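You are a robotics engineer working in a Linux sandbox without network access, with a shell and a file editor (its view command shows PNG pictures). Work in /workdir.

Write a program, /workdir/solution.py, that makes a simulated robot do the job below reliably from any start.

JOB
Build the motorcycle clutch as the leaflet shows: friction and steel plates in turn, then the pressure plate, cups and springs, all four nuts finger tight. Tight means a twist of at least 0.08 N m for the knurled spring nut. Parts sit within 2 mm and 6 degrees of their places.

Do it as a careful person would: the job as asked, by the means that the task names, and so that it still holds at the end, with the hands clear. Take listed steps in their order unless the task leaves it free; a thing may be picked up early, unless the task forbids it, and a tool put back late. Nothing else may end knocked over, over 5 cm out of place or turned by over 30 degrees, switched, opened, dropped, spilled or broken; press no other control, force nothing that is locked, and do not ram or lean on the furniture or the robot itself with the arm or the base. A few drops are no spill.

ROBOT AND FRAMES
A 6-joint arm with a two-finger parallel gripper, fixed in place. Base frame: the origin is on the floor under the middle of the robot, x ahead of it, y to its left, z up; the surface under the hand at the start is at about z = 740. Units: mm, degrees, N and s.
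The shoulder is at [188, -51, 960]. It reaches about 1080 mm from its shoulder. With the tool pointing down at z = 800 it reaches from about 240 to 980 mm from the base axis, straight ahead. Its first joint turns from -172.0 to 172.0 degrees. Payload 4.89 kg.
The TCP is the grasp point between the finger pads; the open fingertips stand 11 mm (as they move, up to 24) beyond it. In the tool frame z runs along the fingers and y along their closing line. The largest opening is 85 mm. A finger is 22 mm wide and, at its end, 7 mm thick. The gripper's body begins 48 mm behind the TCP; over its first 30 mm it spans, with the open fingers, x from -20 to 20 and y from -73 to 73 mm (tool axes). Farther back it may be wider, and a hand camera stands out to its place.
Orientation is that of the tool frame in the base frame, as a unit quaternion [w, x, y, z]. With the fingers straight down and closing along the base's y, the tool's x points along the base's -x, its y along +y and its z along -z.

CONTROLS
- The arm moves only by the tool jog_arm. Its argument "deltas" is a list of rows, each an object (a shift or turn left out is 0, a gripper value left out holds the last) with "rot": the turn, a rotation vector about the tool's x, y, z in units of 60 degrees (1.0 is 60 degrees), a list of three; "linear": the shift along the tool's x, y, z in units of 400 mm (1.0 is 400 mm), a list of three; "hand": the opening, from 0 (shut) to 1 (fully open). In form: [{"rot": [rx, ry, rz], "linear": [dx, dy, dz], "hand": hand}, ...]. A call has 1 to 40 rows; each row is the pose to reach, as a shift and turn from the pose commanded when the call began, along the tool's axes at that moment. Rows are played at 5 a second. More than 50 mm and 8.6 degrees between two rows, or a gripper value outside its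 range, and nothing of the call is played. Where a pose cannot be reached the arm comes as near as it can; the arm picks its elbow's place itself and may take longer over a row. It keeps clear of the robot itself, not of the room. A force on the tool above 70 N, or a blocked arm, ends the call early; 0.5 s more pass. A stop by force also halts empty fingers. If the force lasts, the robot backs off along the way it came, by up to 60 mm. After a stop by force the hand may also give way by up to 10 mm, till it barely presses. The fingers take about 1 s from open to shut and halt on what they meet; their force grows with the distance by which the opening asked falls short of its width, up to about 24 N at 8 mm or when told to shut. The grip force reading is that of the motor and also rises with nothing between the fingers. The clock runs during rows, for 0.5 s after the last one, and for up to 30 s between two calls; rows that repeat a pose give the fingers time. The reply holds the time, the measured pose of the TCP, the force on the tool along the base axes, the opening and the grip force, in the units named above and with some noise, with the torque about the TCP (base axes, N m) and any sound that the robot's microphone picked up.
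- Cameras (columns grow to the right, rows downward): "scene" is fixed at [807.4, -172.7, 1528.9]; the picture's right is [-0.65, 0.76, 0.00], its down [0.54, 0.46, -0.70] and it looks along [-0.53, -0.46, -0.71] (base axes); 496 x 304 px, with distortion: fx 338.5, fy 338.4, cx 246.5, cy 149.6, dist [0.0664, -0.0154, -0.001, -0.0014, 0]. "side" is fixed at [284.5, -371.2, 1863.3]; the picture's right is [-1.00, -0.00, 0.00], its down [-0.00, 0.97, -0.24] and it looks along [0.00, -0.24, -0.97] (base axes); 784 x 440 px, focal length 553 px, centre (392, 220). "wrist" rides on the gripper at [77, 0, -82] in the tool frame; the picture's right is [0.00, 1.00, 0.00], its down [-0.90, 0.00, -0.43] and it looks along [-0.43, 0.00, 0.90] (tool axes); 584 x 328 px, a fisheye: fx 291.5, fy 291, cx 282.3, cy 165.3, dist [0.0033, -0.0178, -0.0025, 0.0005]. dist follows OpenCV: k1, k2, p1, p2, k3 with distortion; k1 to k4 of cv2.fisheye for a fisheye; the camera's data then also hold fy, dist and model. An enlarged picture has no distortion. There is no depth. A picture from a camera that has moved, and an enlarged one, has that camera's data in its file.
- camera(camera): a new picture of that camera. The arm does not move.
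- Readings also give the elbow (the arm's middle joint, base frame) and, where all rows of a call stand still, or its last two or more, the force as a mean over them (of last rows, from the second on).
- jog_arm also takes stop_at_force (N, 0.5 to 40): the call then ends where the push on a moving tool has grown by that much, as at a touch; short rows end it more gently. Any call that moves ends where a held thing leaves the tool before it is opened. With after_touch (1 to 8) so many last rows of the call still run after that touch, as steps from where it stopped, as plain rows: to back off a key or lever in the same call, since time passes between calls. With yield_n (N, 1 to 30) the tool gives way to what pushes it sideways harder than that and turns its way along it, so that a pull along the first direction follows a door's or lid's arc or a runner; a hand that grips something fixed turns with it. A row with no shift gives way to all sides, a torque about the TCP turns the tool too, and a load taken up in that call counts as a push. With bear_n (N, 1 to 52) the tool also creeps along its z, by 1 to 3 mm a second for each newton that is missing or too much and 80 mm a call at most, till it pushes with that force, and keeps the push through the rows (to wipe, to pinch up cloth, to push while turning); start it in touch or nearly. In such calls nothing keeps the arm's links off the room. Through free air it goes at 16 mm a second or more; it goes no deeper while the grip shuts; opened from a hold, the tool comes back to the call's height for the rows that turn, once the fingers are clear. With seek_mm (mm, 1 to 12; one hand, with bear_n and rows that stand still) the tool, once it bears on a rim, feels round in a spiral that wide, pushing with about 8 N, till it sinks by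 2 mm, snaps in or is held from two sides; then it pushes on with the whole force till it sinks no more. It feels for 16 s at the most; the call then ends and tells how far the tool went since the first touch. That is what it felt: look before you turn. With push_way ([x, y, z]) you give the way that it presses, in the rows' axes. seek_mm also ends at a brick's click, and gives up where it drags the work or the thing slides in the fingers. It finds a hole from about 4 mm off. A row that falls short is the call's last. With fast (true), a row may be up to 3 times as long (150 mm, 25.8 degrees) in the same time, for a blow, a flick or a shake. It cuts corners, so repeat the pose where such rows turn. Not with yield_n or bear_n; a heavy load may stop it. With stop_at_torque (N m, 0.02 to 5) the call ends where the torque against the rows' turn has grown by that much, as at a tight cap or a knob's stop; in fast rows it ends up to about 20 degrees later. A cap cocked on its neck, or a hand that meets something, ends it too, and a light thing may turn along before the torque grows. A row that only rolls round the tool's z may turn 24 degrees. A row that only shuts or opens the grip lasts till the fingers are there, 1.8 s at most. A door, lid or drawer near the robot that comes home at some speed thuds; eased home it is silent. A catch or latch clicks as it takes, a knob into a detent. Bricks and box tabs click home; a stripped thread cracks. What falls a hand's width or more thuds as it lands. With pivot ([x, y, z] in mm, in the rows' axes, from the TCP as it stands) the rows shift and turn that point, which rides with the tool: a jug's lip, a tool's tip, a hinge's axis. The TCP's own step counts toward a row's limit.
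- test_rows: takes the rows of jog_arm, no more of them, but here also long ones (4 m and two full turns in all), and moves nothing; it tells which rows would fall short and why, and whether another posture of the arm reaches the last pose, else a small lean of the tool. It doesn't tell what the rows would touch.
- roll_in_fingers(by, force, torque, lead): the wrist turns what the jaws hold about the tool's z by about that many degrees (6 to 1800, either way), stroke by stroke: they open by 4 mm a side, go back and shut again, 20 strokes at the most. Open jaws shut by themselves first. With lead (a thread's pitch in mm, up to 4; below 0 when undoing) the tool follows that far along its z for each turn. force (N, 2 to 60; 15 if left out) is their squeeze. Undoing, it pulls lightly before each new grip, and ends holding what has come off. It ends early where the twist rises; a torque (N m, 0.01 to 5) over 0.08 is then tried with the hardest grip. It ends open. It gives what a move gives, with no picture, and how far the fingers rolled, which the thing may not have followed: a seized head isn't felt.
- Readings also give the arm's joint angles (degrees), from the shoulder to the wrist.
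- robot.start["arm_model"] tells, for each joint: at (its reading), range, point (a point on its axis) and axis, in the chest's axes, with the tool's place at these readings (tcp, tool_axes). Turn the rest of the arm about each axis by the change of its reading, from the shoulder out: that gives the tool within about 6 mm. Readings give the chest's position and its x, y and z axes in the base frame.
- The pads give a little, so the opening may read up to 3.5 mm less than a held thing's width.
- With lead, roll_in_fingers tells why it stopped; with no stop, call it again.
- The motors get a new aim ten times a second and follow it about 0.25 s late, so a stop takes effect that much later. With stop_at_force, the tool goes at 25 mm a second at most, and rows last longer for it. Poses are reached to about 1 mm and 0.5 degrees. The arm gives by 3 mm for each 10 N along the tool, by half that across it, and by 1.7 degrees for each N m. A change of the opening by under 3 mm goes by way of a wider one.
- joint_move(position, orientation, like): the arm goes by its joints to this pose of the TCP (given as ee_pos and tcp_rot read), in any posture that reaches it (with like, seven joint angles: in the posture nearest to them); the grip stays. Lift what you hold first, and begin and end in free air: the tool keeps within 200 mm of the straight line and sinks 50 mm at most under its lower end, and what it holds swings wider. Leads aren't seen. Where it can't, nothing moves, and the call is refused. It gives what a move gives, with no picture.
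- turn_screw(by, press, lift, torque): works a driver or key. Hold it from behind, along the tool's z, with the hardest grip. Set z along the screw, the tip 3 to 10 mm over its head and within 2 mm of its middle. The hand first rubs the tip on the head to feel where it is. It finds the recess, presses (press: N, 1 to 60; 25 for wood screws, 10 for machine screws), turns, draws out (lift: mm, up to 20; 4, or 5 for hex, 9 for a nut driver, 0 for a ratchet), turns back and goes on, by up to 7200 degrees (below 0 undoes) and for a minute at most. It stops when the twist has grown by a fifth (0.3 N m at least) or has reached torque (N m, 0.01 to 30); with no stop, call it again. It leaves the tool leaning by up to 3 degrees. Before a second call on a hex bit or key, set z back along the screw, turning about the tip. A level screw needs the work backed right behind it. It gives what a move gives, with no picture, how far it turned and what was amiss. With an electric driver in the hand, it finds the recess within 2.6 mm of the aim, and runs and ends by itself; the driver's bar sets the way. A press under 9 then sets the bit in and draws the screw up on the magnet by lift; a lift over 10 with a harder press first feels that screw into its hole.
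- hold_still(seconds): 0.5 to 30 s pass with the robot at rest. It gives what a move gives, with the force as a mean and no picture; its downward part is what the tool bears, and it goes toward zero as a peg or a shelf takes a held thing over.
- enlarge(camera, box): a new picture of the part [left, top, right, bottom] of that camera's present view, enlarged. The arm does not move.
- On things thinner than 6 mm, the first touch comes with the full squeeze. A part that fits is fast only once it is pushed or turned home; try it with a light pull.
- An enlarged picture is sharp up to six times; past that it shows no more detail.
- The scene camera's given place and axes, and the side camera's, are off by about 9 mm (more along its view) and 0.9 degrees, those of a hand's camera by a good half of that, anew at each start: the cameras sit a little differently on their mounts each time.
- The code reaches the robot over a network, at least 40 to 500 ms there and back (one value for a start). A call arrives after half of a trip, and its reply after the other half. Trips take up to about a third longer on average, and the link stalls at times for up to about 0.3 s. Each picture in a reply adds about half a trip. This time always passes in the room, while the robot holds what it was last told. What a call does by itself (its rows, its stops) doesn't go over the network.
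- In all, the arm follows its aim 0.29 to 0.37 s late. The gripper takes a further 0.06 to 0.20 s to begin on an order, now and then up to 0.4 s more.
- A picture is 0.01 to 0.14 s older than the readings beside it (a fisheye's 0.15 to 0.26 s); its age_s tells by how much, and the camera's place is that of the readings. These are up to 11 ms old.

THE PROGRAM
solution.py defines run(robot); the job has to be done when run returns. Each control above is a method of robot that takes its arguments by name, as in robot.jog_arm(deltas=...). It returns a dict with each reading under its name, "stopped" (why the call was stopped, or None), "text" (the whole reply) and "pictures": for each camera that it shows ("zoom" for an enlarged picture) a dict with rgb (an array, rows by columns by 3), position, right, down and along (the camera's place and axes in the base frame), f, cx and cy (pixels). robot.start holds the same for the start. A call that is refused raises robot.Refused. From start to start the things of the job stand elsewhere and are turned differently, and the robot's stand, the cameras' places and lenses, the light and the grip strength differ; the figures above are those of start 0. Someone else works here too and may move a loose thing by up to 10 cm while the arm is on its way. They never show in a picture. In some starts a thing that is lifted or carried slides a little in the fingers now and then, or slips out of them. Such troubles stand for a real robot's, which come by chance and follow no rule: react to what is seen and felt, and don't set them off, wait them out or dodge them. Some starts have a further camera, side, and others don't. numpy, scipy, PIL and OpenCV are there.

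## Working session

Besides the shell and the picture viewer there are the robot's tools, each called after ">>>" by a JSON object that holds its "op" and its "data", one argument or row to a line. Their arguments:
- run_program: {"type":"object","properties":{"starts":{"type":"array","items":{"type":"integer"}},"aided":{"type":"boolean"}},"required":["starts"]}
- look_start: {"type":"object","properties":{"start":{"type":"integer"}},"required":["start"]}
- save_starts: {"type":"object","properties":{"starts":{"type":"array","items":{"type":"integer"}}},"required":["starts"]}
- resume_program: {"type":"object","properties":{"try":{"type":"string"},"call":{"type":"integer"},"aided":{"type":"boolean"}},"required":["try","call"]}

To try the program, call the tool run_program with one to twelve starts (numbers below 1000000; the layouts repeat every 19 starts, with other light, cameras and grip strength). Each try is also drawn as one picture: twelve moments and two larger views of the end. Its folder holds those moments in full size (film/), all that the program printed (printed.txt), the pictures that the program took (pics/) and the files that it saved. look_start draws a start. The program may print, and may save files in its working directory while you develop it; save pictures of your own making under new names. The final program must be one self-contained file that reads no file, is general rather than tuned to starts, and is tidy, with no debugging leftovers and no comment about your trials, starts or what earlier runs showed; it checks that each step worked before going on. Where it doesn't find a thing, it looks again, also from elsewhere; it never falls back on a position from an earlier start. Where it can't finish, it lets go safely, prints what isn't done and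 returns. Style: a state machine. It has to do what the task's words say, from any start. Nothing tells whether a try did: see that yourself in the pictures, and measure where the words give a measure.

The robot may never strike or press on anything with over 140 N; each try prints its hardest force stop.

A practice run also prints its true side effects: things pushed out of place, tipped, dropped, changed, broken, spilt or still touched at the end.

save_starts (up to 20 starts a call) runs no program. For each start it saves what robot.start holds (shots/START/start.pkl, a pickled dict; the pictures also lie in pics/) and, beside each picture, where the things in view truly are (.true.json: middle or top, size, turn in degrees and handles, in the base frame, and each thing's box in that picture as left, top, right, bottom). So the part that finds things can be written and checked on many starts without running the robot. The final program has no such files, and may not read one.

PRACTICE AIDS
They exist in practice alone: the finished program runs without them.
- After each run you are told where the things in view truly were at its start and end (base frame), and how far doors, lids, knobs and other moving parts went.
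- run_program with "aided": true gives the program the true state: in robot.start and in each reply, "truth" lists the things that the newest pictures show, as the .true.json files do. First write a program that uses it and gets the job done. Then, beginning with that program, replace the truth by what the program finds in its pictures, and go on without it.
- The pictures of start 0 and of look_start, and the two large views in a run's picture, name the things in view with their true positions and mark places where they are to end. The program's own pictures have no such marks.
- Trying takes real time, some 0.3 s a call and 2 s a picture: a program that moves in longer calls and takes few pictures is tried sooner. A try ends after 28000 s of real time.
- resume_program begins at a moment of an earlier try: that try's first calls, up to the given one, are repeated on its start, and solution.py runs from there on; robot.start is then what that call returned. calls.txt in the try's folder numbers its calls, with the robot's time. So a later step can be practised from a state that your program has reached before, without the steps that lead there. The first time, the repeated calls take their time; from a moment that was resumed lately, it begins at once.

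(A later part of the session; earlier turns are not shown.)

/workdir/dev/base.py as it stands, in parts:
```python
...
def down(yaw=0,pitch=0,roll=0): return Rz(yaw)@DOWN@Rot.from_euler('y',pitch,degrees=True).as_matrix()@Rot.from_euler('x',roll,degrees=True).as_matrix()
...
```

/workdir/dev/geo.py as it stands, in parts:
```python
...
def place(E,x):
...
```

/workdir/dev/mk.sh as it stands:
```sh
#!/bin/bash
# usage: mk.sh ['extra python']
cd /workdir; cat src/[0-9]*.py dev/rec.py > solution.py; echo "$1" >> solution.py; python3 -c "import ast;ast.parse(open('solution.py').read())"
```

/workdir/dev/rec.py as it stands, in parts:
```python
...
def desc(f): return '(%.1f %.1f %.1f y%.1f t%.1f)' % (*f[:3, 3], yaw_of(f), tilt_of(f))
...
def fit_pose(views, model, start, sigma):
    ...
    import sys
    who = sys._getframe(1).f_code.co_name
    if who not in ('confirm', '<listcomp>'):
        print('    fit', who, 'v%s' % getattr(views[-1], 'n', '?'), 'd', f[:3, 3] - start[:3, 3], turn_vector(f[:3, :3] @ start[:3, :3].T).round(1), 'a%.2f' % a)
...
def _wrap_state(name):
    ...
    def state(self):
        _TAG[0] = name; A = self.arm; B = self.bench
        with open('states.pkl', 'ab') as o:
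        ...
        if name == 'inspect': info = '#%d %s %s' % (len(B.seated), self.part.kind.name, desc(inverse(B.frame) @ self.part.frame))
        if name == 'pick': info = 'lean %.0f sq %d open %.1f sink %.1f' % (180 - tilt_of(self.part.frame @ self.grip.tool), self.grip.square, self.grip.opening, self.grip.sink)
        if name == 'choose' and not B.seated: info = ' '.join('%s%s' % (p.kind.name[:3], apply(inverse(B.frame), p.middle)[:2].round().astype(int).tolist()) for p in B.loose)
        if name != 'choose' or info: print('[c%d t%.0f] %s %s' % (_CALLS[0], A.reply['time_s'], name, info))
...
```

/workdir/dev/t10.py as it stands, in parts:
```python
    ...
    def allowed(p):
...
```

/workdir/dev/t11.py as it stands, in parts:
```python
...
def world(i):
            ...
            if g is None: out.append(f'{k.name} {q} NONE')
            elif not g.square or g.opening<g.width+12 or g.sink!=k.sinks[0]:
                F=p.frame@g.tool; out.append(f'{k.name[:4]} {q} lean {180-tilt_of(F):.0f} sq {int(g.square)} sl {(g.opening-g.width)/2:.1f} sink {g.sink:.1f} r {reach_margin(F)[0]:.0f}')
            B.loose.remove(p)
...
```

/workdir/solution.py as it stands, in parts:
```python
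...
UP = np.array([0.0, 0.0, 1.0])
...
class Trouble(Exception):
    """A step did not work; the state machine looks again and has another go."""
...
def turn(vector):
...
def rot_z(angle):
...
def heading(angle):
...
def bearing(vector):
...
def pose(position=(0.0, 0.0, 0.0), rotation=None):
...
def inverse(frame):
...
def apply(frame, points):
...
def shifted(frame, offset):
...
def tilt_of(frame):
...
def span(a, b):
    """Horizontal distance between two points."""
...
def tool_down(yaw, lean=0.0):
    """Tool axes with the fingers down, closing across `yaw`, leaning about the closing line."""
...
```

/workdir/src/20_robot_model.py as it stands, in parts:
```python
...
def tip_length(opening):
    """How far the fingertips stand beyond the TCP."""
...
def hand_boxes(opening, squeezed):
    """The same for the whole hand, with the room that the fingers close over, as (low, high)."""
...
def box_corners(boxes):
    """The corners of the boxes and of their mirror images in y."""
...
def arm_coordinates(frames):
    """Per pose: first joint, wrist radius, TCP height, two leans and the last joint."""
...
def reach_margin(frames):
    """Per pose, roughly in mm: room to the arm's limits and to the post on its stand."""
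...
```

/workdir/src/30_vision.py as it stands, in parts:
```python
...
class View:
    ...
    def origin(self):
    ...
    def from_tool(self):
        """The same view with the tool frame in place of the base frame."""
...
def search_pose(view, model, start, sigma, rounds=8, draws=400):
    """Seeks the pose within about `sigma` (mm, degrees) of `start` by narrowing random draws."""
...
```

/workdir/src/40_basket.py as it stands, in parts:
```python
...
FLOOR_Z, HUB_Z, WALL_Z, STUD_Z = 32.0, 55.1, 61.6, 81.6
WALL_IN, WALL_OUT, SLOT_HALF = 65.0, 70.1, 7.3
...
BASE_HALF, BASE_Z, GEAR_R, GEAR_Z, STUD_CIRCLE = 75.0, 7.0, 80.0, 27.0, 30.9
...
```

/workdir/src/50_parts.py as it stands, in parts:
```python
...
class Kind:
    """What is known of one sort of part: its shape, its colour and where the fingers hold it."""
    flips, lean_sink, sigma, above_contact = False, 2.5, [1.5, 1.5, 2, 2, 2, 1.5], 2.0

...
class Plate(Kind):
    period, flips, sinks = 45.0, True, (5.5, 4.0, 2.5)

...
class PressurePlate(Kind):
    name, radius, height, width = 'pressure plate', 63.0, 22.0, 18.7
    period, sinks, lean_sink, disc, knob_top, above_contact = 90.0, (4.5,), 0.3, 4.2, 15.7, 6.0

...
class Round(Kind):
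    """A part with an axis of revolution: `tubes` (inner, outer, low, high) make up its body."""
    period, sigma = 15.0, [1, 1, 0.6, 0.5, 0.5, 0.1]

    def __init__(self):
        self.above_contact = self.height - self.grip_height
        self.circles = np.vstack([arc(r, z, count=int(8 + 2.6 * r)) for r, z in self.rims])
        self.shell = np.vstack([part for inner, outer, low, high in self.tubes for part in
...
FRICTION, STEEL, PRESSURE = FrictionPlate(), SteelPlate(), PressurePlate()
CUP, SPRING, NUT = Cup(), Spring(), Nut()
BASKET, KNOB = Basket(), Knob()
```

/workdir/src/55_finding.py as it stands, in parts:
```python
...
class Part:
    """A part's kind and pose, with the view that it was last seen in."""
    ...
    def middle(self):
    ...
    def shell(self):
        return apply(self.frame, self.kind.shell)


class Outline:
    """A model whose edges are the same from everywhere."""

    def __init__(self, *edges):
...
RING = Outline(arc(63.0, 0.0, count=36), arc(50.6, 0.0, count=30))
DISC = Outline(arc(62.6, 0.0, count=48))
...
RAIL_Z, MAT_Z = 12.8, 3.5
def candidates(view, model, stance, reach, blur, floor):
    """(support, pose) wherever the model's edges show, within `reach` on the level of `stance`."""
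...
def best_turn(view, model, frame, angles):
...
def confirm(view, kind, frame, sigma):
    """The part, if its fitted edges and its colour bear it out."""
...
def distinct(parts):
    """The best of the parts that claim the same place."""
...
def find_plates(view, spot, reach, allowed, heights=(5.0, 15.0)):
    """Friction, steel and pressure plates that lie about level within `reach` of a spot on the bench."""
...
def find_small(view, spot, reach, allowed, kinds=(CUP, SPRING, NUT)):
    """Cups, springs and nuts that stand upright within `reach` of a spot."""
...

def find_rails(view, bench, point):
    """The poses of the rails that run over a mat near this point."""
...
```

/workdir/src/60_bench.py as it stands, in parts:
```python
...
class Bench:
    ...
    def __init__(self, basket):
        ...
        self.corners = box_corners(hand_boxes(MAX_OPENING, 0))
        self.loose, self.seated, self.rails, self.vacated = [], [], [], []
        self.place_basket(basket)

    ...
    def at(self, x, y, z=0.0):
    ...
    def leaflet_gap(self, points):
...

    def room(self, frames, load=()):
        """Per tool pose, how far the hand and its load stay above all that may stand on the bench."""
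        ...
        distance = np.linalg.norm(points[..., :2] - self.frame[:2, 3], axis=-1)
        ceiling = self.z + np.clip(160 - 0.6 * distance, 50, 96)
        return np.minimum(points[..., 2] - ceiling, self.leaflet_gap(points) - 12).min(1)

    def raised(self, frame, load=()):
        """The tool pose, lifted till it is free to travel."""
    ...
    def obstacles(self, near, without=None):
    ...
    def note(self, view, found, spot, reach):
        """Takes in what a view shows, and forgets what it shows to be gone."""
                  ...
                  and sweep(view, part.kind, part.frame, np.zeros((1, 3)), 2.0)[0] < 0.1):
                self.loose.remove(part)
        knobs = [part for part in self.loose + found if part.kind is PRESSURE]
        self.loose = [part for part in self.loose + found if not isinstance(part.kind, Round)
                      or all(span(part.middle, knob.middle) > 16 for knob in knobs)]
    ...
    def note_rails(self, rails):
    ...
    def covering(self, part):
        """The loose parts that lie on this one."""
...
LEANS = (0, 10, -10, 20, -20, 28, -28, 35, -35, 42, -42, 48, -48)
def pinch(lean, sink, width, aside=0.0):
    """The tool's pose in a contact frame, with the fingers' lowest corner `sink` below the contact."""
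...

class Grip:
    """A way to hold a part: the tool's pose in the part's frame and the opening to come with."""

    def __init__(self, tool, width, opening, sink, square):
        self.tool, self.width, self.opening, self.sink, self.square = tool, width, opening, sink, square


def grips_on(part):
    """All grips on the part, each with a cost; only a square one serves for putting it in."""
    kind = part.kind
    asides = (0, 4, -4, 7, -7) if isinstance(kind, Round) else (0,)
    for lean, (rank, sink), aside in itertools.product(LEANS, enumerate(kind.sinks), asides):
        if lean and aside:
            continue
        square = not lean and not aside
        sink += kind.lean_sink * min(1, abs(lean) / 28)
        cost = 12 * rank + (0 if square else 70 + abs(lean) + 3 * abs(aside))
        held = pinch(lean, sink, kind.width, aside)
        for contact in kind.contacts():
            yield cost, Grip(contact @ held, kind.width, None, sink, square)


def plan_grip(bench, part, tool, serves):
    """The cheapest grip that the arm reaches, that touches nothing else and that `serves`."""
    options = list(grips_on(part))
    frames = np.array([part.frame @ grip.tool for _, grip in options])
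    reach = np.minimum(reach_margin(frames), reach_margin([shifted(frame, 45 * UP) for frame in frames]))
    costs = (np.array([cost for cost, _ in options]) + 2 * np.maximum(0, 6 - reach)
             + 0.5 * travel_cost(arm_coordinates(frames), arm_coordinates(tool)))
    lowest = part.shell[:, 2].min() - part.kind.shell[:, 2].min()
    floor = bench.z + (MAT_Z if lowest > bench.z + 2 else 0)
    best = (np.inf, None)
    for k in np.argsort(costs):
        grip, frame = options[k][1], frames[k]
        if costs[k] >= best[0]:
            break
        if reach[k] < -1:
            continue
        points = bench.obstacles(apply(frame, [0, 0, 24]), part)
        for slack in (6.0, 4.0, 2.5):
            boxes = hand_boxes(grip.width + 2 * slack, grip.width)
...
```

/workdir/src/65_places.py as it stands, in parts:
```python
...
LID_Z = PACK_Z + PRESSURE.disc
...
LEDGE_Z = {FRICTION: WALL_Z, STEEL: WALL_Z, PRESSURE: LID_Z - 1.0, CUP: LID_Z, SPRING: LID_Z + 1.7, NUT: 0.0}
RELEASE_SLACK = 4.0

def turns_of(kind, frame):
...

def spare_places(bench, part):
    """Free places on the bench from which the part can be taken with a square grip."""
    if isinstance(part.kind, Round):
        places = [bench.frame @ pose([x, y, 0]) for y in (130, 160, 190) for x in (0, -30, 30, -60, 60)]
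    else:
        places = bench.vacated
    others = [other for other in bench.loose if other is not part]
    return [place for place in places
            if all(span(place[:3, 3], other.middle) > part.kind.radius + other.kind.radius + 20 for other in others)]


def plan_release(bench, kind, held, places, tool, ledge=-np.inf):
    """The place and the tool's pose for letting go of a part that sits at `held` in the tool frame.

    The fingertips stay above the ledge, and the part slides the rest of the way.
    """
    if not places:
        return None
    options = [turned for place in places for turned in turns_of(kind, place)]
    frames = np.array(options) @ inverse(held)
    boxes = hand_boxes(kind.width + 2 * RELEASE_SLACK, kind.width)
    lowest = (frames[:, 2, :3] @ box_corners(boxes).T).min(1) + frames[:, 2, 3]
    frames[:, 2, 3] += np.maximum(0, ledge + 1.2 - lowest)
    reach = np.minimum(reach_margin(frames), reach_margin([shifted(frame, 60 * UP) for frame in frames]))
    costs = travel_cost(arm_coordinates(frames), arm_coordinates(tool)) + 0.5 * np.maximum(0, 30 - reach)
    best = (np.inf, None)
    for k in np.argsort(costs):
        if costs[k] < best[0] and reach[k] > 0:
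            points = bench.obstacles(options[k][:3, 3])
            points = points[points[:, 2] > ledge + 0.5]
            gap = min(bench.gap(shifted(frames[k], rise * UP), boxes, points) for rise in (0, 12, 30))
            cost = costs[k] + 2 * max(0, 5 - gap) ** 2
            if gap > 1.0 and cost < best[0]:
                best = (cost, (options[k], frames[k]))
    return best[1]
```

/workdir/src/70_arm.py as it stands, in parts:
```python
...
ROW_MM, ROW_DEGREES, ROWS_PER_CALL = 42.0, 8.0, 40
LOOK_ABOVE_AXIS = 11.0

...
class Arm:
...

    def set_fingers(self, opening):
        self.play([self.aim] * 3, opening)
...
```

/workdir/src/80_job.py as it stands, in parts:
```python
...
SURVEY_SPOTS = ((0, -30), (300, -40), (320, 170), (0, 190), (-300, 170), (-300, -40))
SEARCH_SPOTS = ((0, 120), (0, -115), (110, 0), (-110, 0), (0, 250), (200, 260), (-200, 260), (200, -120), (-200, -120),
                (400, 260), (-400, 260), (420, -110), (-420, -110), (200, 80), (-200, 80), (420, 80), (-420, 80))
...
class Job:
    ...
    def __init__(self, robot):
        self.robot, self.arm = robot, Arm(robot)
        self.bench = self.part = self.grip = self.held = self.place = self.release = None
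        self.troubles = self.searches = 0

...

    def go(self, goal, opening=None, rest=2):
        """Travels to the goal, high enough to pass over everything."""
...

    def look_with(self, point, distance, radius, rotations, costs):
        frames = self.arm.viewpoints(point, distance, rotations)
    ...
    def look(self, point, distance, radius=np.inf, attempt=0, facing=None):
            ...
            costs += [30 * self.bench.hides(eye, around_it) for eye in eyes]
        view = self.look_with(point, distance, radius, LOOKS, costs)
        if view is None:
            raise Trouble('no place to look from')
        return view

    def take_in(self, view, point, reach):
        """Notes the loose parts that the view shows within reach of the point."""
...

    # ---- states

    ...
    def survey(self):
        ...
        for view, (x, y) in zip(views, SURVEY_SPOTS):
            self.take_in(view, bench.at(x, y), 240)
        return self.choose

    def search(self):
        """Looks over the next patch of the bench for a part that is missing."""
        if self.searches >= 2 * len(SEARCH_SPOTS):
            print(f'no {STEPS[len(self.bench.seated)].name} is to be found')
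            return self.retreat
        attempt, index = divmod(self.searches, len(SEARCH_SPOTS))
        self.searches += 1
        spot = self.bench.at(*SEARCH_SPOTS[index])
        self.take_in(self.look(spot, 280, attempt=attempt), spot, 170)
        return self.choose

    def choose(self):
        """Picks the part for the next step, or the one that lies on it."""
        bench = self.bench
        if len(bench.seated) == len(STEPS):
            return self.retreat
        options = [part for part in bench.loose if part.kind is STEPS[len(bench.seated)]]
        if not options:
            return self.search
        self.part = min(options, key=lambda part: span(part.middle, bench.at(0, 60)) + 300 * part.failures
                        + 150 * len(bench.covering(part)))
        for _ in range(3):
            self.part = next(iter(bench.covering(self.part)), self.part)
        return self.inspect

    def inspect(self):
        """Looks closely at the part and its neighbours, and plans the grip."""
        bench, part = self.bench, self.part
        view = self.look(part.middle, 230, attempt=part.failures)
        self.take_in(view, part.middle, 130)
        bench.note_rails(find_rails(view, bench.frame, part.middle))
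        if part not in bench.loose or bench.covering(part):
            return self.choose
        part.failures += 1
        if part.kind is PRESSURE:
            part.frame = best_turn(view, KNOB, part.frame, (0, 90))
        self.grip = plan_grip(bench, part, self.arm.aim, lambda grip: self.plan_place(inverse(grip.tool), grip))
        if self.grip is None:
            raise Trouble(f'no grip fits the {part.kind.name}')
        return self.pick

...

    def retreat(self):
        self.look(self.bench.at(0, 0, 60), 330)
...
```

```bash
cd /workdir && python3 - <<'E'
def sub(p,a,b,n=1):
    s=open(p).read(); assert s.count(a)>=1,(p,a); open(p,'w').write(s.replace(a,b))
# ---- finder for fallen parts
sub('src/55_finding.py','''def find_rails(''','''def lying(kind):
    """The pose of a small part that lies along x with its middle over the origin."""
    foot = kind.flanks[0][0] if kind is CUP else kind.radius
    rotation = turn([0, 90 - np.degrees((kind.radius - foot) / kind.height), 0])
    return pose([-kind.height / 2, 0, foot], rotation)


def find_fallen(view, spot, reach, allowed, kind):
    """Parts of one kind in the stances that a fall leaves them in."""
    if isinstance(kind, Round):
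        stances = [pose(rotation=rot_z(yaw)) @ lying(kind) for yaw in range(0, 180 if kind.flips else 360, 15)]
        stances += [] if kind.flips else [pose(kind.height * UP, turn([180, 0, 0]))]
        model, blur, floor, sigma = kind, 1.2, 0.2, [1.5, 1.5, 2, 3, 3, 6]
    else:
        tilts = [np.zeros(3)] + [tilt * heading(yaw) for tilt, count in ((17, 8), (32, 12))
                                 for yaw in np.arange(count) * 360 / count]
        stances = [pose(height * UP, turn(tilt)) for tilt in tilts for height in (12, 28, 44, 58, 72)
                   if height > 55 * np.sin(np.radians(np.linalg.norm(tilt)))]
        model, blur, floor, sigma = DISC if kind is PRESSURE else RING, 2.5, 0.13, [3, 3, 7, 7, 7, 2]
    seen = [entry for stance in stances for entry in candidates(view, model, shifted(stance, spot), reach, blur, floor)]
    found = []
    for _, frame in sorted(seen, key=lambda entry: -entry[0])[:150]:
        if len(found) < 25 and allowed(frame[:3, 3]) and kind.colour(view, frame) > 0.3:
            if not isinstance(kind, Round):
                frame = search_pose(view, model, frame, sigma) @ pose(-kind.outline[0, 2] * UP)
                frame = best_turn(view, kind, frame, np.arange(0, kind.period, 2.5))
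            found.append(confirm(view, kind, frame, sigma))
    return distinct(found)


def find_rails(''')
# ---- bench bookkeeping
sub('src/60_bench.py',"""        self.loose, self.seated, self.rails, self.vacated = [], [], [], []
""","""        self.loose, self.seated, self.gone, self.rails, self.vacated = [], [], [], [], []
""")
sub('src/60_bench.py',"""                self.loose.remove(part)
        knobs""","""                self.loose.remove(part)
                self.gone.append(part)
        knobs""")
sub('src/60_bench.py',"""        ceiling = self.z + np.clip(160 - 0.6 * distance, 50, 96)
""","""        highest = max([part.middle[2] + part.kind.radius * np.sin(np.radians(tilt_of(part.frame)))
                       for part in self.loose], default=0.0)
        ceiling = np.maximum(self.z + np.clip(160 - 0.6 * distance, 50, 96), highest + 22)
""")
s=open('src/60_bench.py').read()
s=s[:s.index('class Grip:')]+'''class Grip:
    """A way to hold a part: the tool's pose in the part's frame and the opening to come with.

    Only a square grip serves for putting the part in; a low one is taken with the fingertips on the bench.
    """

    def __init__(self, tool, width, square=False, low=False):
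        self.tool, self.width, self.square, self.low = tool, width, square, low
        self.opening = width


def turning_grips(kind, inverted):
    """Slanted grips with which a fallen part is given a quarter turn."""
    contacts, width = kind.contacts(), kind.width
    if inverted:
        contacts, width = [pose([0, 0, 4.0], contact[:3, :3] @ turn([180, 0, 0])) for contact in contacts], 20.2
    for lean, side, contact in itertools.product((45, 40, 50), (1, -1), contacts):
        held = pose(rotation=tool_down(0, side * lean)) @ pose([6.0 * side, 0, 4.0 - tip_length(width)])
        yield 3 * abs(lean - 45), Grip(contact @ held, width)


def grips_on(part):
    """All grips on the part, each with a cost."""
    kind, tilt = part.kind, tilt_of(part.frame)
    if isinstance(kind, Round) and tilt > 30:
        yield from turning_grips(kind, tilt > 135)
    asides = (0, 4, -4, 7, -7) if isinstance(kind, Round) else (0,)
    for lean, (rank, sink), aside in itertools.product(LEANS, enumerate(kind.sinks), asides):
        square, low = not lean and not aside, isinstance(kind, Plate) and sink < kind.height / 2
        if tilt > 60 or lean and (aside or low):
            continue
        cost = 12 * rank + 150 * low + (0 if square else 70 + abs(lean) + 3 * abs(aside))
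        held = pinch(lean, sink + kind.lean_sink * min(1, abs(lean) / 28), kind.width, aside)
        for contact in kind.contacts():
            yield cost, Grip(contact @ held, kind.width, square, low)


def hand_gap(bench, frame, boxes, points):
    """The hand's least gap to the points, at this pose and on its way down to it."""
    return min(bench.gap(shifted(frame, rise * UP), boxes, points) for rise in (0, 12, 30))


def plan_grip(bench, part, tool, serves):
    """The cheapest grip that the arm reaches, that touches nothing else and that `serves`."""
    options = list(grips_on(part))
    frames = np.array([part.frame @ grip.tool for _, grip in options])
    reach = np.minimum(reach_margin(frames), reach_margin([shifted(frame, 45 * UP) for frame in frames]))
    costs = (np.array([cost for cost, _ in options]) + 2 * np.maximum(0, 6 - reach)
             + 0.5 * travel_cost(arm_coordinates(frames), arm_coordinates(tool)))
    costs[(reach < -1) | (frames[:, 2, 2] > -0.55)] = np.inf
    floor = bench.z + (MAT_Z if part.underside() > bench.z + 2 else 0)
    best = (np.inf, None)
    for k in np.argsort(costs):
        grip, frame = options[k][1], frames[k]
        if costs[k] >= best[0]:
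            break
        points = bench.obstacles(apply(frame, [0, 0, 24]), part)
        for slack in (6.0, 4.0, 2.5):
            boxes = hand_boxes(grip.width + 2 * slack, grip.width)
            if apply(frame, box_corners(boxes))[:, 2].min() < floor + (-2.0 if grip.low else 0.3):
                break
            gap = hand_gap(bench, shifted(frame, 1.5 * grip.low * UP), boxes, points)
            cost = costs[k] + 1.5 * (6 - slack) ** 2 + 2 * max(0, 5 - gap) ** 2
            if gap > 0.8 and cost < best[0] and serves(grip):
                grip.opening = grip.width + 2 * slack
                best = (cost, grip)
            if gap > 5:
                break
    return best[1]
'''
open('src/60_bench.py','w').write(s)
sub('src/50_parts.py',"(5.5, 4.0, 2.5)","(5.5, 4.0, 2.5, 1.0)")
sub('src/50_parts.py',", above_contact = False, 2.5, [1.5, 1.5, 2, 2, 2, 1.5], 2.0"," = False, 2.5, [1.5, 1.5, 2, 2, 2, 1.5]")
sub('src/50_parts.py',", above_contact = 90.0, (4.5,), 0.3, 4.2, 15.7, 6.0"," = 90.0, (4.5,), 0.3, 4.2, 15.7")
sub('src/50_parts.py',"        self.above_contact = self.height - self.grip_height\n","")
sub('src/55_finding.py','''        return apply(self.frame, self.kind.shell)
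''','''        return apply(self.frame, self.kind.shell)

    def underside(self):
        """The height of its lowest point."""
        return self.shell[:, 2].min() - self.kind.shell[:, 2].min()
''')
# ---- places
s=open('src/65_places.py').read()
s=s[:s.index('def spare_places')]+'''def spare_places(bench, part):
    """Free places on the bench from which the part can be taken with a better grip."""
    places = bench.vacated
    if isinstance(part.kind, Round):
        stances = [np.eye(4)]
        if tilt_of(part.frame) > 135:
            stances = [pose(rotation=rot_z(yaw)) @ lying(part.kind) for yaw in range(0, 360, 30)]
        places = [bench.frame @ pose([x, y, 0]) @ stance
                  for y in (130, 160, 190, 220) for x in (0, -30, 30, -60, 60) for stance in stances]
    others = [other for other in bench.loose if other is not part]
    gaps = [min([span(place[:3, 3], other.middle) - other.kind.radius for other in others], default=np.inf)
            - part.kind.radius for place in places]
    return [place for place, gap in zip(places, gaps) if gap > max(12, min(30, max(gaps) - 5))]


def plan_release(bench, kind, held, width, places, tool, ledge):
    """The place and the tool's pose for letting go of a part that sits at `held` in the tool frame.

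    The fingertips stay above the ledge, and the part slides the rest of the way.
    """
    if not places:
        return None
    options = np.array([turned for place in places for turned in turns_of(kind, place)])
    frames = options @ inverse(held)
    boxes = hand_boxes(width + 2 * RELEASE_SLACK, width)
    lowest = (frames[:, 2, :3] @ box_corners(boxes).T).min(1) + frames[:, 2, 3]
    drops = np.maximum(0, ledge + 1.2 - lowest)
    frames[:, 2, 3] += drops
    reach = np.minimum(reach_margin(frames), reach_margin([shifted(frame, 60 * UP) for frame in frames]))
    costs = travel_cost(arm_coordinates(frames), arm_coordinates(tool)) + 0.5 * np.maximum(0, 30 - reach) + 3 * drops
    costs[(reach < 0) | (frames[:, 2, 2] > -0.55)] = np.inf
    best = (np.inf, None)
    for k in np.argsort(costs):
        if costs[k] >= best[0]:
            break
        points = bench.obstacles(options[k][:3, 3])
        gap = hand_gap(bench, frames[k], boxes, points[points[:, 2] > ledge + 0.5])
        cost = costs[k] + 2 * max(0, 5 - gap) ** 2
        if gap > 1.0 and cost < best[0]:
            best = (cost, (options[k], frames[k]))
    return best[1]
'''
s=s.replace("RELEASE_SLACK = 4.0","ENTRY_Z = {PRESSURE: WALL_Z + 3, CUP: STUD_Z + 2, SPRING: STUD_Z + 2, NUT: STUD_Z + 3}\nRELEASE_SLACK = 4.0")
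open('src/65_places.py','w').write(s)
sub('src/70_arm.py','''    def set_fingers(self''','''    def sink(self, depth, row_mm=1.5):
        """Goes straight down, past mere brushes, till something holds the tool up; returns what is left."""
        goal, end = shifted(self.aim, -depth * UP), self.tool[2, 3] - depth
        for _ in range(4):
            if self.move(goal, rest=1, row_mm=row_mm, stop_at_force=5) or self.force[2] > 3:
                break
        return self.tool[2, 3] - end

    def ease(self):
        """Rises till the tool no longer presses down."""
        for _ in range(3):
            if self.force[2] < 2:
                return
            self.move(shifted(self.aim, self.force[2] / STIFFNESS * UP), rest=2)

    def set_fingers(self''')
sub('src/70_arm.py',"LOOK_ABOVE_AXIS = 11.0","LOOK_ABOVE_AXIS, STIFFNESS = 11.0, 3.3")
s=open('src/80_job.py').read()
a=s.index('    def go(self'); b=s.index('    def look_with')
s=s[:a]+'''    def holding(self):
        return self.held is not None and self.arm.width > self.grip.width - 5

    def play(self, frames, opening=None):
        if not self.arm.play(frames, opening):
            raise Trouble(self.arm.reply['stopped'] or 'a pose is out of reach')
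        if self.held is not None and not self.holding():
            raise Trouble(f'the {self.part.kind.name} slipped out')

    def go(self, goal, opening=None):
        """Travels to the goal, high enough to pass over everything."""
        arm, bench, load = self.arm, self.bench, self.load()
        start, end = bench.raised(arm.aim, load), bench.raised(goal, load)
        route = plan_route(start, end, lambda frames: bench.room(frames, load))
        if route is None:
            raise Trouble('no route')
        if start[2, 3] > arm.aim[2, 3] + 1:
            self.play(straight(arm.aim, start, 20))
        if end[2, 3] > goal[2, 3] + 1:
            route += straight(end, goal, 20)
        self.play(route + [goal] * 2, opening)

'''+s[b:]
s=s.replace('''        view = self.look_with(point, distance, radius, LOOKS, costs)
        if view is None:
            raise Trouble('no place to look from')
        return view
''','''        for farther in (1.0, 1.2, 1.5):
            view = self.look_with(point, distance * farther, radius, LOOKS, costs)
            if view is not None:
                return view
        raise Trouble('no place to look from')
''')
a=s.index('    def take_in('); b=s.index('    # ---- states')
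s=s[:a]+'''    def take_in(self, view, point, reach, fallen=None):
        """Notes the loose parts that the view shows within reach of the point; `fallen` is sought in any stance."""
        bench = self.bench
        spot = np.array([point[0], point[1], bench.z])
        found = find_plates(view, spot, reach, bench.open_at) + find_small(view, spot, reach, bench.open_at)
        found += [confirm(view, part.kind, part.frame, part.kind.sigma) for part in bench.loose
                  if span(part.middle, spot) < reach and (tilt_of(part.frame) > 5 or part.middle[2] > bench.z + 30)]
        if isinstance(fallen, Round):
            found += find_fallen(view, spot, reach, bench.open_at, fallen)
            if span(spot, bench.at(0, 0)) < reach:
                lid = bench.at(0, 0, LID_Z)
                found += find_small(view, lid, WALL_OUT, bench.on_lid, [fallen])
                found += find_fallen(view, lid, WALL_OUT, bench.on_lid, fallen)
        elif fallen:
            found += find_fallen(view, spot, reach, bench.off_seat, fallen)
        bench.note(view, distinct(found), spot, reach - 10)

'''+s[b:]
a=s.index('    def search(self'); b=s.index('    def retreat')
s=s[:a]+'''    def search(self):
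        """Looks for a missing part: where it was last, in the clutch, then all over the bench."""
        bench, kind = self.bench, self.missing()
        leads = [part.middle for part in bench.gone if part.kind is kind][-1:]
        spots = [bench.at(x, y) for x, y in SEARCH_SPOTS]
        if leads:
            spots = [np.r_[leads[0][:2], bench.z]] + sorted(spots, key=lambda spot: span(spot, leads[0]))
        attempt, index = divmod(self.searches, len(spots))
        if attempt > 1:
            print(f'a {kind.name} is nowhere to be found')
            return self.retreat
        self.searches += 1
        view = self.look(spots[index] + 20 * UP, 260, attempt=attempt)
        if kind is STEPS[len(bench.seated)] and span(spots[index], bench.at(0, 0)) < 90:
            for seat in seats_for(bench, kind):
                if self.sits_at(view, kind, seat):
                    bench.seated.append(Part(kind, seat))
        self.take_in(view, spots[index], 150, kind)
        return self.choose

    def missing(self):
        """The kind of part that has to be found before the work can go on."""
        bench = self.bench
        known = [part.kind for part in bench.loose + bench.seated]
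        if self.dropped and known.count(self.dropped) < self.count_before_drop:
            return self.dropped
        kind = STEPS[len(bench.seated)]
        return None if any(part.kind is kind for part in bench.loose) else kind

    def choose(self):
        """Picks the part for the next step, or one that is in its way."""
        bench = self.bench
        if len(bench.seated) == len(STEPS):
            return self.retreat
        if self.missing():
            return self.search
        self.searches, self.dropped = 0, None
        options = ([part for part in bench.loose if span(part.middle, bench.at(0, 0)) < WALL_OUT + part.kind.radius
                    and part.middle[2] > bench.z + GEAR_Z]
                   or [part for part in bench.loose if part.kind is STEPS[len(bench.seated)]])
        self.part = min(options, key=lambda part: span(part.middle, bench.at(0, 60)) + 150 * part.failures
                        + 150 * len(bench.covering(part)))
        for _ in range(3):
            self.part = next(iter(bench.covering(self.part)), self.part)
        return self.inspect

    def inspect(self):
        """Looks closely at the part and its neighbours, and plans the grip."""
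        bench, part = self.bench, self.part
        view = self.look(part.middle, 230, attempt=part.failures)
        self.take_in(view, part.middle, 130)
        bench.note_rails(find_rails(view, bench.frame, part.middle))
        if part not in bench.loose or bench.covering(part):
            return self.choose
        part.failures += 1
        if part.kind is PRESSURE:
            part.frame = best_turn(view, KNOB, part.frame, (0, 90))
        self.grip = plan_grip(bench, part, self.arm.aim, lambda grip: self.plan_place(inverse(grip.tool), grip))
        if self.grip is None:
            raise Trouble(f'no grip fits the {part.kind.name}')
        return self.pick

    def goes_in(self, grip):
        return grip.square and self.part.kind is STEPS[len(self.bench.seated)]

    def plan_place(self, held, grip, place=None):
        """Where the part goes with this grip, and the tool's pose for letting go of it."""
        bench, kind = self.bench, self.part.kind
        if self.goes_in(grip):
            places, ledge = seats_for(bench, kind), bench.z + LEDGE_Z[kind]
        else:
            places, ledge = spare_places(bench, self.part), bench.z + (0 if isinstance(kind, Round) else MAT_Z)
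        tool = self.part.frame @ grip.tool if self.held is None else self.arm.aim
        return plan_release(bench, kind, held, grip.width, places if place is None else [place], tool, ledge)

    def aim(self, place=None):
        plan = self.plan_place(self.held, self.grip, place)
        if plan is None:
            raise Trouble('no room to let go')
        self.place, self.release = plan

    def pick(self):
        arm, bench, part, grip = self.arm, self.bench, self.part, self.grip
        kind = part.kind
        self.go(shifted(part.frame @ grip.tool, 36 * UP), grip.opening)
        view = arm.picture(part.middle, kind.radius + 14)
        frame, agreement = fit_pose([part.view or view, view], kind, part.frame, kind.sigma)
        if agreement < 0.45 or span(frame[:3, 3], part.frame[:3, 3]) > 3.5:
            raise Trouble(f'the {kind.name} is not where it was')
        part.frame = frame
        near = shifted(frame @ grip.tool, 14 * UP)
        self.play(straight(arm.aim, near, 12) + [near])
        arm.settle(near, 1.0 if grip.opening > grip.width + 10 else 0.5)
        extra = 3.0 if grip.low else 0.0
        if arm.sink(arm.tool[2, 3] - near[2, 3] + 14 + extra, 2.0) > 2.0 + extra:
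            raise Trouble(f'the fingers met something on the way to the {kind.name}')
        arm.ease()
        arm.set_fingers(0)
        if not -4.0 < arm.width - grip.width < 1.5:
            raise Trouble(f'the fingers hold {arm.width} mm, not a {kind.name}')
        self.held = inverse(arm.tool) @ part.frame
        self.held[1, 3] = inverse(grip.tool)[1, 3]
        bench.loose.remove(part)
        if grip.square and isinstance(kind, Plate) and tilt_of(frame) < 2.5 and abs(frame[2, 3] - bench.z - RAIL_Z) < 2:
            bench.vacated.append(frame)
        part.failures = 0
        return self.carry

    def see_held(self):
        """Measures how the part sits in the fingers; returns how far it has moved in them."""
        arm, kind, before = self.arm, self.part.kind, self.held
        view = arm.picture(apply(arm.tool @ before, [0, 0, kind.height / 2]), kind.radius + 14).from_tool()
        fits = [fit_pose([view], kind, before, np.multiply([0.7, 0.5, 0.7, 1, 1.5, 1], 1))]
        if fits[0][1] < 0.8:
            fits += [fit_pose([view], kind, before, np.multiply([1.5, 1, 1.5, 3, 4, 2], scale)) for scale in (1, 2.5)]
        self.held, agreement = max(fits, key=lambda fit: fit[1] + 0.1 * (fit is fits[0]))
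        if agreement < 0.45:
            self.held = before
            raise Trouble(f'the {kind.name} does not show in the fingers')
        return np.abs(apply(self.held, kind.shell) - apply(before, kind.shell)).max()

    def carry(self):
        self.play(straight(self.arm.aim, shifted(self.arm.aim, 15 * UP), 5))
        self.aim()
        self.go(self.bench.raised(self.release, self.load()))
        self.see_held()
        return self.insert if self.goes_in(self.grip) else self.set_aside

    def line_up(self, entry):
        """Brings the part over its place, its underside no lower than `entry`, and sees that it has not slid."""
        for _ in range(3):
            self.aim(self.place)
            above = shifted(self.release, max(0.0, entry - (self.release @ self.held)[2, 3]) * UP)
            self.play(straight(self.arm.aim, above, 10) + [above])
            self.arm.settle(above, 0.4 if self.goes_in(self.grip) else 1.5)
            if self.see_held() < 1.0:
                return

    def let_go(self):
        self.arm.ease()
        self.arm.set_fingers(self.grip.width + 2 * RELEASE_SLACK)
        self.held = None

    def set_aside(self):
        arm, part = self.arm, self.part
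        self.line_up(self.place[2, 3] + 7)
        arm.sink(arm.tool[2, 3] - self.release[2, 3] + 0.5)
        if not self.holding():
            raise Trouble(f'the {part.kind.name} slipped out')
        self.let_go()
        part.frame, part.view, part.failures = self.place, None, 0
        self.bench.loose.append(part)
        return self.choose

    def insert(self):
        arm, kind = self.arm, self.part.kind
        self.line_up(self.bench.z + ENTRY_Z.get(kind, 0))
        if kind in ENTRY_Z:
            short = arm.sink(arm.tool[2, 3] - self.release[2, 3] + 2 * (kind is NUT))
            print('   short %.1f' % short, arm.tool[:3, 3] - self.release[:3, 3], arm.force)
            if not self.holding() or short > 3 + 2 * (kind is NUT):
                raise Trouble(f'the {kind.name} does not go down to its place')
        if kind is NUT:
            return self.tighten
        self.let_go()
        return self.check

    def tighten(self):
        self.held = None
        for _ in range(5):
            self.arm.roll(1800, 15, TIGHT, NUT_PITCH)
            print({k: v for k, v in self.arm.reply.items() if k in ('time_s', 'ee_pos', 'stopped', 'contact_force', 'ft_torque', 'grip_width')}, self.arm.reply['text'].splitlines()[11:])
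            self.arm.picture(apply(self.arm.tool, [0, 0, 20]), 30)
            if self.arm.reply['stopped']:
                break
        return self.check

    def sits_at(self, view, kind, seat):
        """Whether the view shows such a part well down in that seat."""
        frame, agreement = fit_pose([view], kind, seat, kind.seat_sigma)
        offset = inverse(seat) @ frame
        colour = kind.colour(view, frame)
        print('   sits', kind.name, desc(offset), 'a%.2f c%.2f' % (agreement, colour))
        return (agreement > 0.45 and colour > 0.45 and np.hypot(*offset[:2, 3]) < 2
                and abs(offset[2, 3]) < 2.5 and tilt_of(offset) < 4)

    def check(self):
        bench, kind = self.bench, self.part.kind
        for attempt in range(2):
            view = self.look(bench.at(0, 0, WALL_Z), 170, 80 if kind.radius > 20 else 55, attempt)
            if self.sits_at(view, kind, self.place) or kind is NUT:
                self.part.frame = self.place
                bench.seated.append(self.part)
                return self.choose
        self.note_drop(self.place)
        raise Trouble(f'the {kind.name} does not sit in its place')

    def note_drop(self, frame):
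        bench, part = self.bench, self.part
        part.frame, self.held, self.dropped = frame, None, part.kind
        self.count_before_drop = 1 + sum(other.kind is part.kind for other in bench.loose + bench.seated)
        bench.gone.append(part)

    def recover(self):
        arm = self.arm
        if self.bench is None:
            return self.find_basket
        if self.holding():
            self.part.failures += 1
            self.grip.square = self.grip.square and self.part.failures < 3
            return self.carry
        if self.held is not None:
            self.note_drop(arm.tool @ self.held)
        elif arm.opening < 1:
            arm.set_fingers(self.grip.opening)
        return self.choose

'''+s[b:]
s=s.replace("self.troubles = self.searches = 0","self.troubles = self.searches = self.count_before_drop = 0")
s=s.replace("self.place = self.release = None","self.place = self.release = self.dropped = None")
s=s.replace("SEARCH_SPOTS = ((0, 120),","SEARCH_SPOTS = ((0, 0), (0, 120),")
s=s.replace("""            self.take_in(view, bench.at(x, y), 240)
""","""            self.take_in(view, bench.at(x, y), 240)
""")
open('src/80_job.py','w').write(s)
sub('src/60_bench.py','''    def room(self''','''    def on_lid(self, point):
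        """Whether a point lies over the pressure plate, away from its knob and the parts already seated."""
        return span(point, self.frame[:3, 3]) < WALL_IN and all(span(point, part.middle) > 6 for part in self.seated)

    def off_seat(self, point):
        """Whether a plate with its middle here is out of the pack."""
        return span(point, self.frame[:3, 3]) > 4 and self.leaflet_gap(point) > 0

    def room(self''')
sub('src/50_parts.py',"    flips, lean_sink, sigma = False, 2.5, [1.5, 1.5, 2, 2, 2, 1.5]\n","    flips, lean_sink = False, 2.5\n    sigma, seat_sigma = [1.5, 1.5, 2, 2, 2, 1.5], [1, 1, 4, 2, 2, 2]\n")
sub('src/50_parts.py',"    period, sigma = 15.0, [1, 1, 0.6, 0.5, 0.5, 0.1]\n","    period, sigma, seat_sigma = 15.0, [1, 1, 0.6, 0.5, 0.5, 0.1], [0.7, 0.7, 3, 0.5, 0.5, 0.1]\n")
sub('dev/rec.py',"open %.1f sink %.1f' % (180 - tilt_of(self.part.frame @ self.grip.tool), self.grip.square, self.grip.opening, self.grip.sink)","open %.1f low %d' % (180 - tilt_of(self.part.frame @ self.grip.tool), self.grip.square, self.grip.opening, self.grip.low)")
sub('dev/rec.py',"if name == 'choose' and not B.seated:","if name == 'choose' and _TAG[1] == 'survey':")
sub('dev/rec.py',"        _TAG[0] = name; A","        _TAG[1:] = [_TAG[0]]; _TAG[0] = name; A")
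sub('dev/rec.py',"if who not in ('confirm', '<listcomp>'):","if who not in ('confirm', 'sits_at', 'calibrate'):")
E
cat >> dev/rec.py <<'E'
    print(_SUMMARY)
_SUMMARY = []
_print = print
_log = open('log.txt', 'w')
def print(*a):
    t = ' '.join(str(x) for x in a)
    _log.write(t + '\n'); _log.flush()
    if t[:1] not in '[ {': _print('c%d' % _CALLS[0], t[:150])
E
sed -i 's/^    print(_SUMMARY)$//' dev/rec.py
dev/mk.sh; cd dev; sed -i 's/ or g.sink!=k.sinks\[0\]//; s/ sink {g.sink:.1f}//' t11.py; python3 - <<'E'
from t11 import *
import time
B=world(13)
tool=pose(B.at(0,100,200),tool_down(bearing(B.frame[:3,3])-15))
B.loose=[p for p in B.loose if not isinstance(p.kind,Round)]
for k in (CUP,SPRING,NUT):
  for st in [pose(rotation=rot_z(y))@lying(k) for y in (0,90,200,290)]+([pose(k.height*UP,turn([180,0,0]))] if k is CUP else []):
    p=Part(k,B.frame@pose([20,170,0])@st); B.loose.append(p); t=time.time()
    rel=lambda g:plan_release(B,k,inverse(g.tool),g.width,spare_places(B,p),p.frame@g.tool,B.z)
    g=plan_grip(B,p,tool,rel)
    if g is None: print(k.name,desc(st),'none','%.1f'%(time.time()-t))
    else:
        pl,r=rel(g); print(k.name,desc(st),'grip',desc(inverse(B.frame)@p.frame@g.tool),'rel',desc(inverse(B.frame)@r),desc(inverse(B.frame)@r@inverse(g.tool)),'%.1f'%(time.time()-t))
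    B.loose.remove(p)
E
```

```text
cup (-10.1 0.0 10.1 y0.0 t81.7) grip (44.5 170.0 26.6 y-0.0 t148.3) rel (60.0 141.4 39.9 y-90.0 t130.0) (60.0 130.0 3.3 y-90.0 t0.0) 0.1
cup (-0.0 -10.1 10.1 y90.0 t81.7) grip (20.0 194.5 26.6 y-90.0 t148.3) rel (54.3 210.1 36.6 y-120.0 t130.0) (60.0 220.0 0.0 y60.0 t0.0) 0.1
cup (9.4 3.4 10.1 y-160.0 t81.7) grip (-3.0 161.6 26.6 y-160.0 t148.3) rel (-57.1 141.0 39.9 y-105.0 t130.0) (-60.0 130.0 3.3 y-105.0 t0.0) 0.1
cup (-3.4 9.4 10.1 y-70.0 t81.7) none 0.2
cup (0.0 0.0 20.1 y0.0 t180.0) grip (20.0 180.1 34.6 y-90.0 t135.0) rel (-22.4 207.1 24.5 y-150.0 t126.7) (-8.7 215.0 16.6 y-60.0 t81.7) 1.2
spring (-15.0 0.0 7.8 y0.0 t90.0) none 0.1
spring (-0.0 -15.0 7.8 y90.0 t90.0) none 0.0
spring (14.1 5.1 7.8 y-160.0 t90.0) none 0.1
spring (-5.1 14.1 7.8 y-70.0 t90.0) none 0.1
nut (-6.1 0.0 9.2 y0.0 t90.0) none 0.1
nut (-0.0 -6.1 9.2 y90.0 t90.0) none 0.0
nut (5.7 2.1 9.2 y-160.0 t90.0) none 0.1
nut (-2.1 5.7 9.2 y-70.0 t90.0) none 0.1
```

```bash
cd /workdir && sed -i 's/pose(\[6.0 \* side, 0, 4.0/pose([-6.0 * side, 0, 4.0/' src/60_bench.py && cd dev && cat > t15.py <<'E'
from t11 import *
import time
for lay,spot in ((13,(20,170)),(5,(20,170)),(0,(-150,60)),(16,(130,40))):
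  B=world(lay)
  tool=pose(B.at(0,100,200),tool_down(bearing(B.frame[:3,3])-15))
  B.loose=[]; B.rails=[]
  for k in (CUP,SPRING,NUT):
    out=[]
    for st in [pose(rotation=rot_z(y))@lying(k) for y in range(0,360,45)]+([pose(k.height*UP,turn([180,0,0]))] if k is CUP else []):
      p=Part(k,B.frame@pose([*spot,0])@st); B.loose.append(p); t=time.time()
      rel=lambda g:plan_release(B,k,inverse(g.tool),g.width,spare_places(B,p),p.frame@g.tool,B.z)
      g=plan_grip(B,p,tool,rel)
      if g is None: out.append('none')
      else:
        pl,r=rel(g); out.append('%.0f>%.0f d%.1f'%(180-tilt_of(p.frame@g.tool),180-tilt_of(r),(r@inverse(g.tool))[2,3]-pl[2,3]))
      B.loose.remove(p)
    print(lay,k.name,' | '.join(out))
E
python3 t15.py
```

```text
13 cup 37>45 d0.4 | 37>45 d0.0 | 37>45 d0.0 | 37>45 d0.0 | 37>45 d0.4 | none | 32>50 d12.5 | none | 45>53 d18.9
13 spring 45>45 d0.0 | 45>45 d0.0 | 40>50 d0.0 | 45>45 d0.0 | 45>45 d0.0 | none | none | none
13 nut 45>45 d10.6 | 45>45 d10.6 | 40>50 d8.0 | 45>45 d10.6 | 45>45 d10.6 | none | none | none
5 cup 37>45 d0.4 | 37>45 d0.0 | 37>45 d0.0 | 37>45 d0.0 | 37>45 d0.4 | none | 32>50 d12.5 | none | 45>53 d18.9
5 spring 45>45 d0.0 | 45>45 d0.0 | 45>45 d0.0 | 45>45 d0.0 | 45>45 d0.0 | none | none | none
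5 nut 45>45 d10.6 | 45>45 d10.6 | 45>45 d10.6 | 45>45 d10.6 | 45>45 d10.6 | none | none | none
0 cup 32>50 d12.5 | 37>45 d0.0 | 37>45 d0.0 | none | 32>50 d12.5 | 37>45 d0.4 | 37>45 d0.4 | none | 45>53 d18.9
0 spring none | 45>45 d0.0 | 40>50 d0.0 | none | 45>45 d0.0 | 45>45 d0.0 | 45>45 d0.0 | none
0 nut none | 45>45 d10.6 | 40>50 d8.0 | none | 45>45 d10.6 | 45>45 d10.6 | 45>45 d10.6 | none
16 cup 37>45 d0.4 | 37>45 d0.0 | 37>45 d0.0 | none | none | none | none | 37>45 d0.4 | 45>53 d18.9
16 spring 45>45 d0.0 | 45>45 d0.0 | 45>45 d0.0 | none | none | none | none | none
16 nut 45>45 d10.6 | 45>45 d10.6 | 45>45 d10.6 | none | none | none | none | none
```

```bash
cd /workdir && python3 - <<'E'
def sub(p,a,b,n=1):
    s=open(p).read(); assert s.count(a)>=1,(p,a); open(p,'w').write(s.replace(a,b))
s=open('src/60_bench.py').read()
a=s.index('class Grip:'); b=s.index('def grips_on')
s=s[:a]+'''class Grip:
    """A way to hold a part: the tool's pose in the part's frame and the opening to come with.

    Only a square grip serves for putting the part in. A low one is taken with the fingertips on
    the bench, and one that `lays` can only put the part down on its side.
    """

    def __init__(self, tool, width, square=False, low=False, lays=False):
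        self.tool, self.width, self.opening = tool, width, width
        self.square, self.low, self.lays = square, low, lays


def turning_grips(kind, inverted):
    """Slanted grips that give a fallen part a quarter turn, and plain ones that move it as it lies."""
    contacts, width, aside = kind.contacts(), kind.width, -6.0
    if inverted:
        contacts = [pose(4 * UP, contact[:3, :3] @ turn([180, 0, 0])) for contact in contacts]
        width, aside = 2 * kind.flanks[0][0], 6.0
    for side, contact in itertools.product((1, -1), contacts):
        for lean in (45, 40, 50):
            held = pose(rotation=tool_down(0, side * lean)) @ pose([side * aside, 0, 4.0 - tip_length(width)])
            yield 3 * abs(lean - 45), Grip(contact @ held, width, lays=inverted)
        for lean, back in itertools.product(() if inverted else (90, 70, 110), (5.0, 0.0)):
            held = pose(-back * UP, tool_down(0, side * lean)) @ pose([0, 0, 3.5 - tip_length(width)])
            yield 120 + abs(lean - 90) - back, Grip(contact @ held, width, lays=True)


'''+s[b:]
open('src/60_bench.py','w').write(s)
sub('src/65_places.py','def spare_places(bench, part):','def spare_places(bench, part, lays):')
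sub('src/65_places.py','''        stances = [np.eye(4)]
        if tilt_of(part.frame) > 135:
            stances = [pose(rotation=rot_z(yaw)) @ lying(part.kind) for yaw in range(0, 360, 30)]
''','''        stances = [pose(rotation=rot_z(yaw)) @ lying(part.kind) for yaw in (45, 90, 135)] if lays else [np.eye(4)]
''')
sub('src/80_job.py','spare_places(bench, self.part)','spare_places(bench, self.part, grip.lays)')
sub('src/55_finding.py','''def find_fallen(view, spot, reach, allowed, kind):
    """Parts of one kind in the stances that a fall leaves them in."""
    if isinstance(kind, Round):
        stances = [pose(rotation=rot_z(yaw)) @ lying(kind) for yaw in range(0, 180 if kind.flips else 360, 15)]
''','''def find_fallen(view, spot, reach, allowed, kind):
    """Parts of one kind in the stances that a fall leaves them in; where either end will do, the top faces the robot."""
    if isinstance(kind, Round):
        stances = [pose(rotation=rot_z(bearing(spot) + 90 + yaw)) @ lying(kind)
                   for yaw in range(0, 180 if kind.flips else 360, 15)]
''')
E
cd dev; sed -i 's/spare_places(B,p)/spare_places(B,p,g.lays)/' t15.py; python3 t15.py; cd ..; dev/mk.sh
```

```text
13 cup 37>45 d0.4 | 37>45 d0.0 | 37>45 d0.0 | 37>45 d0.0 | 37>45 d0.4 | 17>8 d0.0 | 32>50 d12.5 | 8>8 d0.0 | 45>53 d6.5
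13 spring 45>45 d0.0 | 45>45 d0.0 | 40>50 d0.0 | 45>45 d0.0 | 45>45 d0.0 | 0>0 d0.0 | 0>0 d0.0 | 0>0 d0.0
13 nut 45>45 d10.6 | 45>45 d10.6 | 40>50 d8.0 | 45>45 d10.6 | 45>45 d10.6 | 0>0 d0.0 | 0>0 d0.0 | 0>0 d0.0
5 cup 37>45 d0.4 | 37>45 d0.0 | 37>45 d0.0 | 37>45 d0.0 | 37>45 d0.4 | 8>8 d0.0 | 32>50 d12.5 | 8>8 d0.0 | 45>53 d6.5
5 spring 45>45 d0.0 | 45>45 d0.0 | 45>45 d0.0 | 45>45 d0.0 | 45>45 d0.0 | 0>0 d0.0 | 0>0 d0.0 | 0>0 d0.0
5 nut 45>45 d10.6 | 45>45 d10.6 | 45>45 d10.6 | 45>45 d10.6 | 45>45 d10.6 | 0>0 d0.0 | 0>0 d0.0 | 0>0 d0.0
0 cup 32>50 d12.5 | 37>45 d0.0 | 37>45 d0.0 | 17>8 d0.0 | 32>50 d12.5 | 37>45 d0.4 | 37>45 d0.4 | 17>8 d0.0 | 45>53 d6.5
0 spring 0>0 d0.0 | 45>45 d0.0 | 40>50 d0.0 | 0>0 d0.0 | 45>45 d0.0 | 45>45 d0.0 | 45>45 d0.0 | 0>0 d0.0
0 nut 0>0 d0.0 | 45>45 d10.6 | 40>50 d8.0 | 0>0 d0.0 | 45>45 d10.6 | 45>45 d10.6 | 45>45 d10.6 | 0>0 d0.0
16 cup 37>45 d0.4 | 37>45 d0.0 | 37>45 d0.0 | 8>8 d0.0 | 8>8 d0.0 | 17>17 d0.3 | 17>17 d0.3 | 37>45 d0.4 | 45>53 d6.5
16 spring 45>45 d0.0 | 45>45 d0.0 | 45>45 d0.0 | 0>0 d0.0 | 0>0 d0.0 | 0>0 d0.0 | 0>0 d0.0 | 0>0 d0.0
16 nut 45>45 d10.6 | 45>45 d10.6 | 45>45 d10.6 | 0>0 d0.0 | 0>0 d0.0 | 0>0 d0.0 | 0>0 d0.0 | 0>0 d0.0
```

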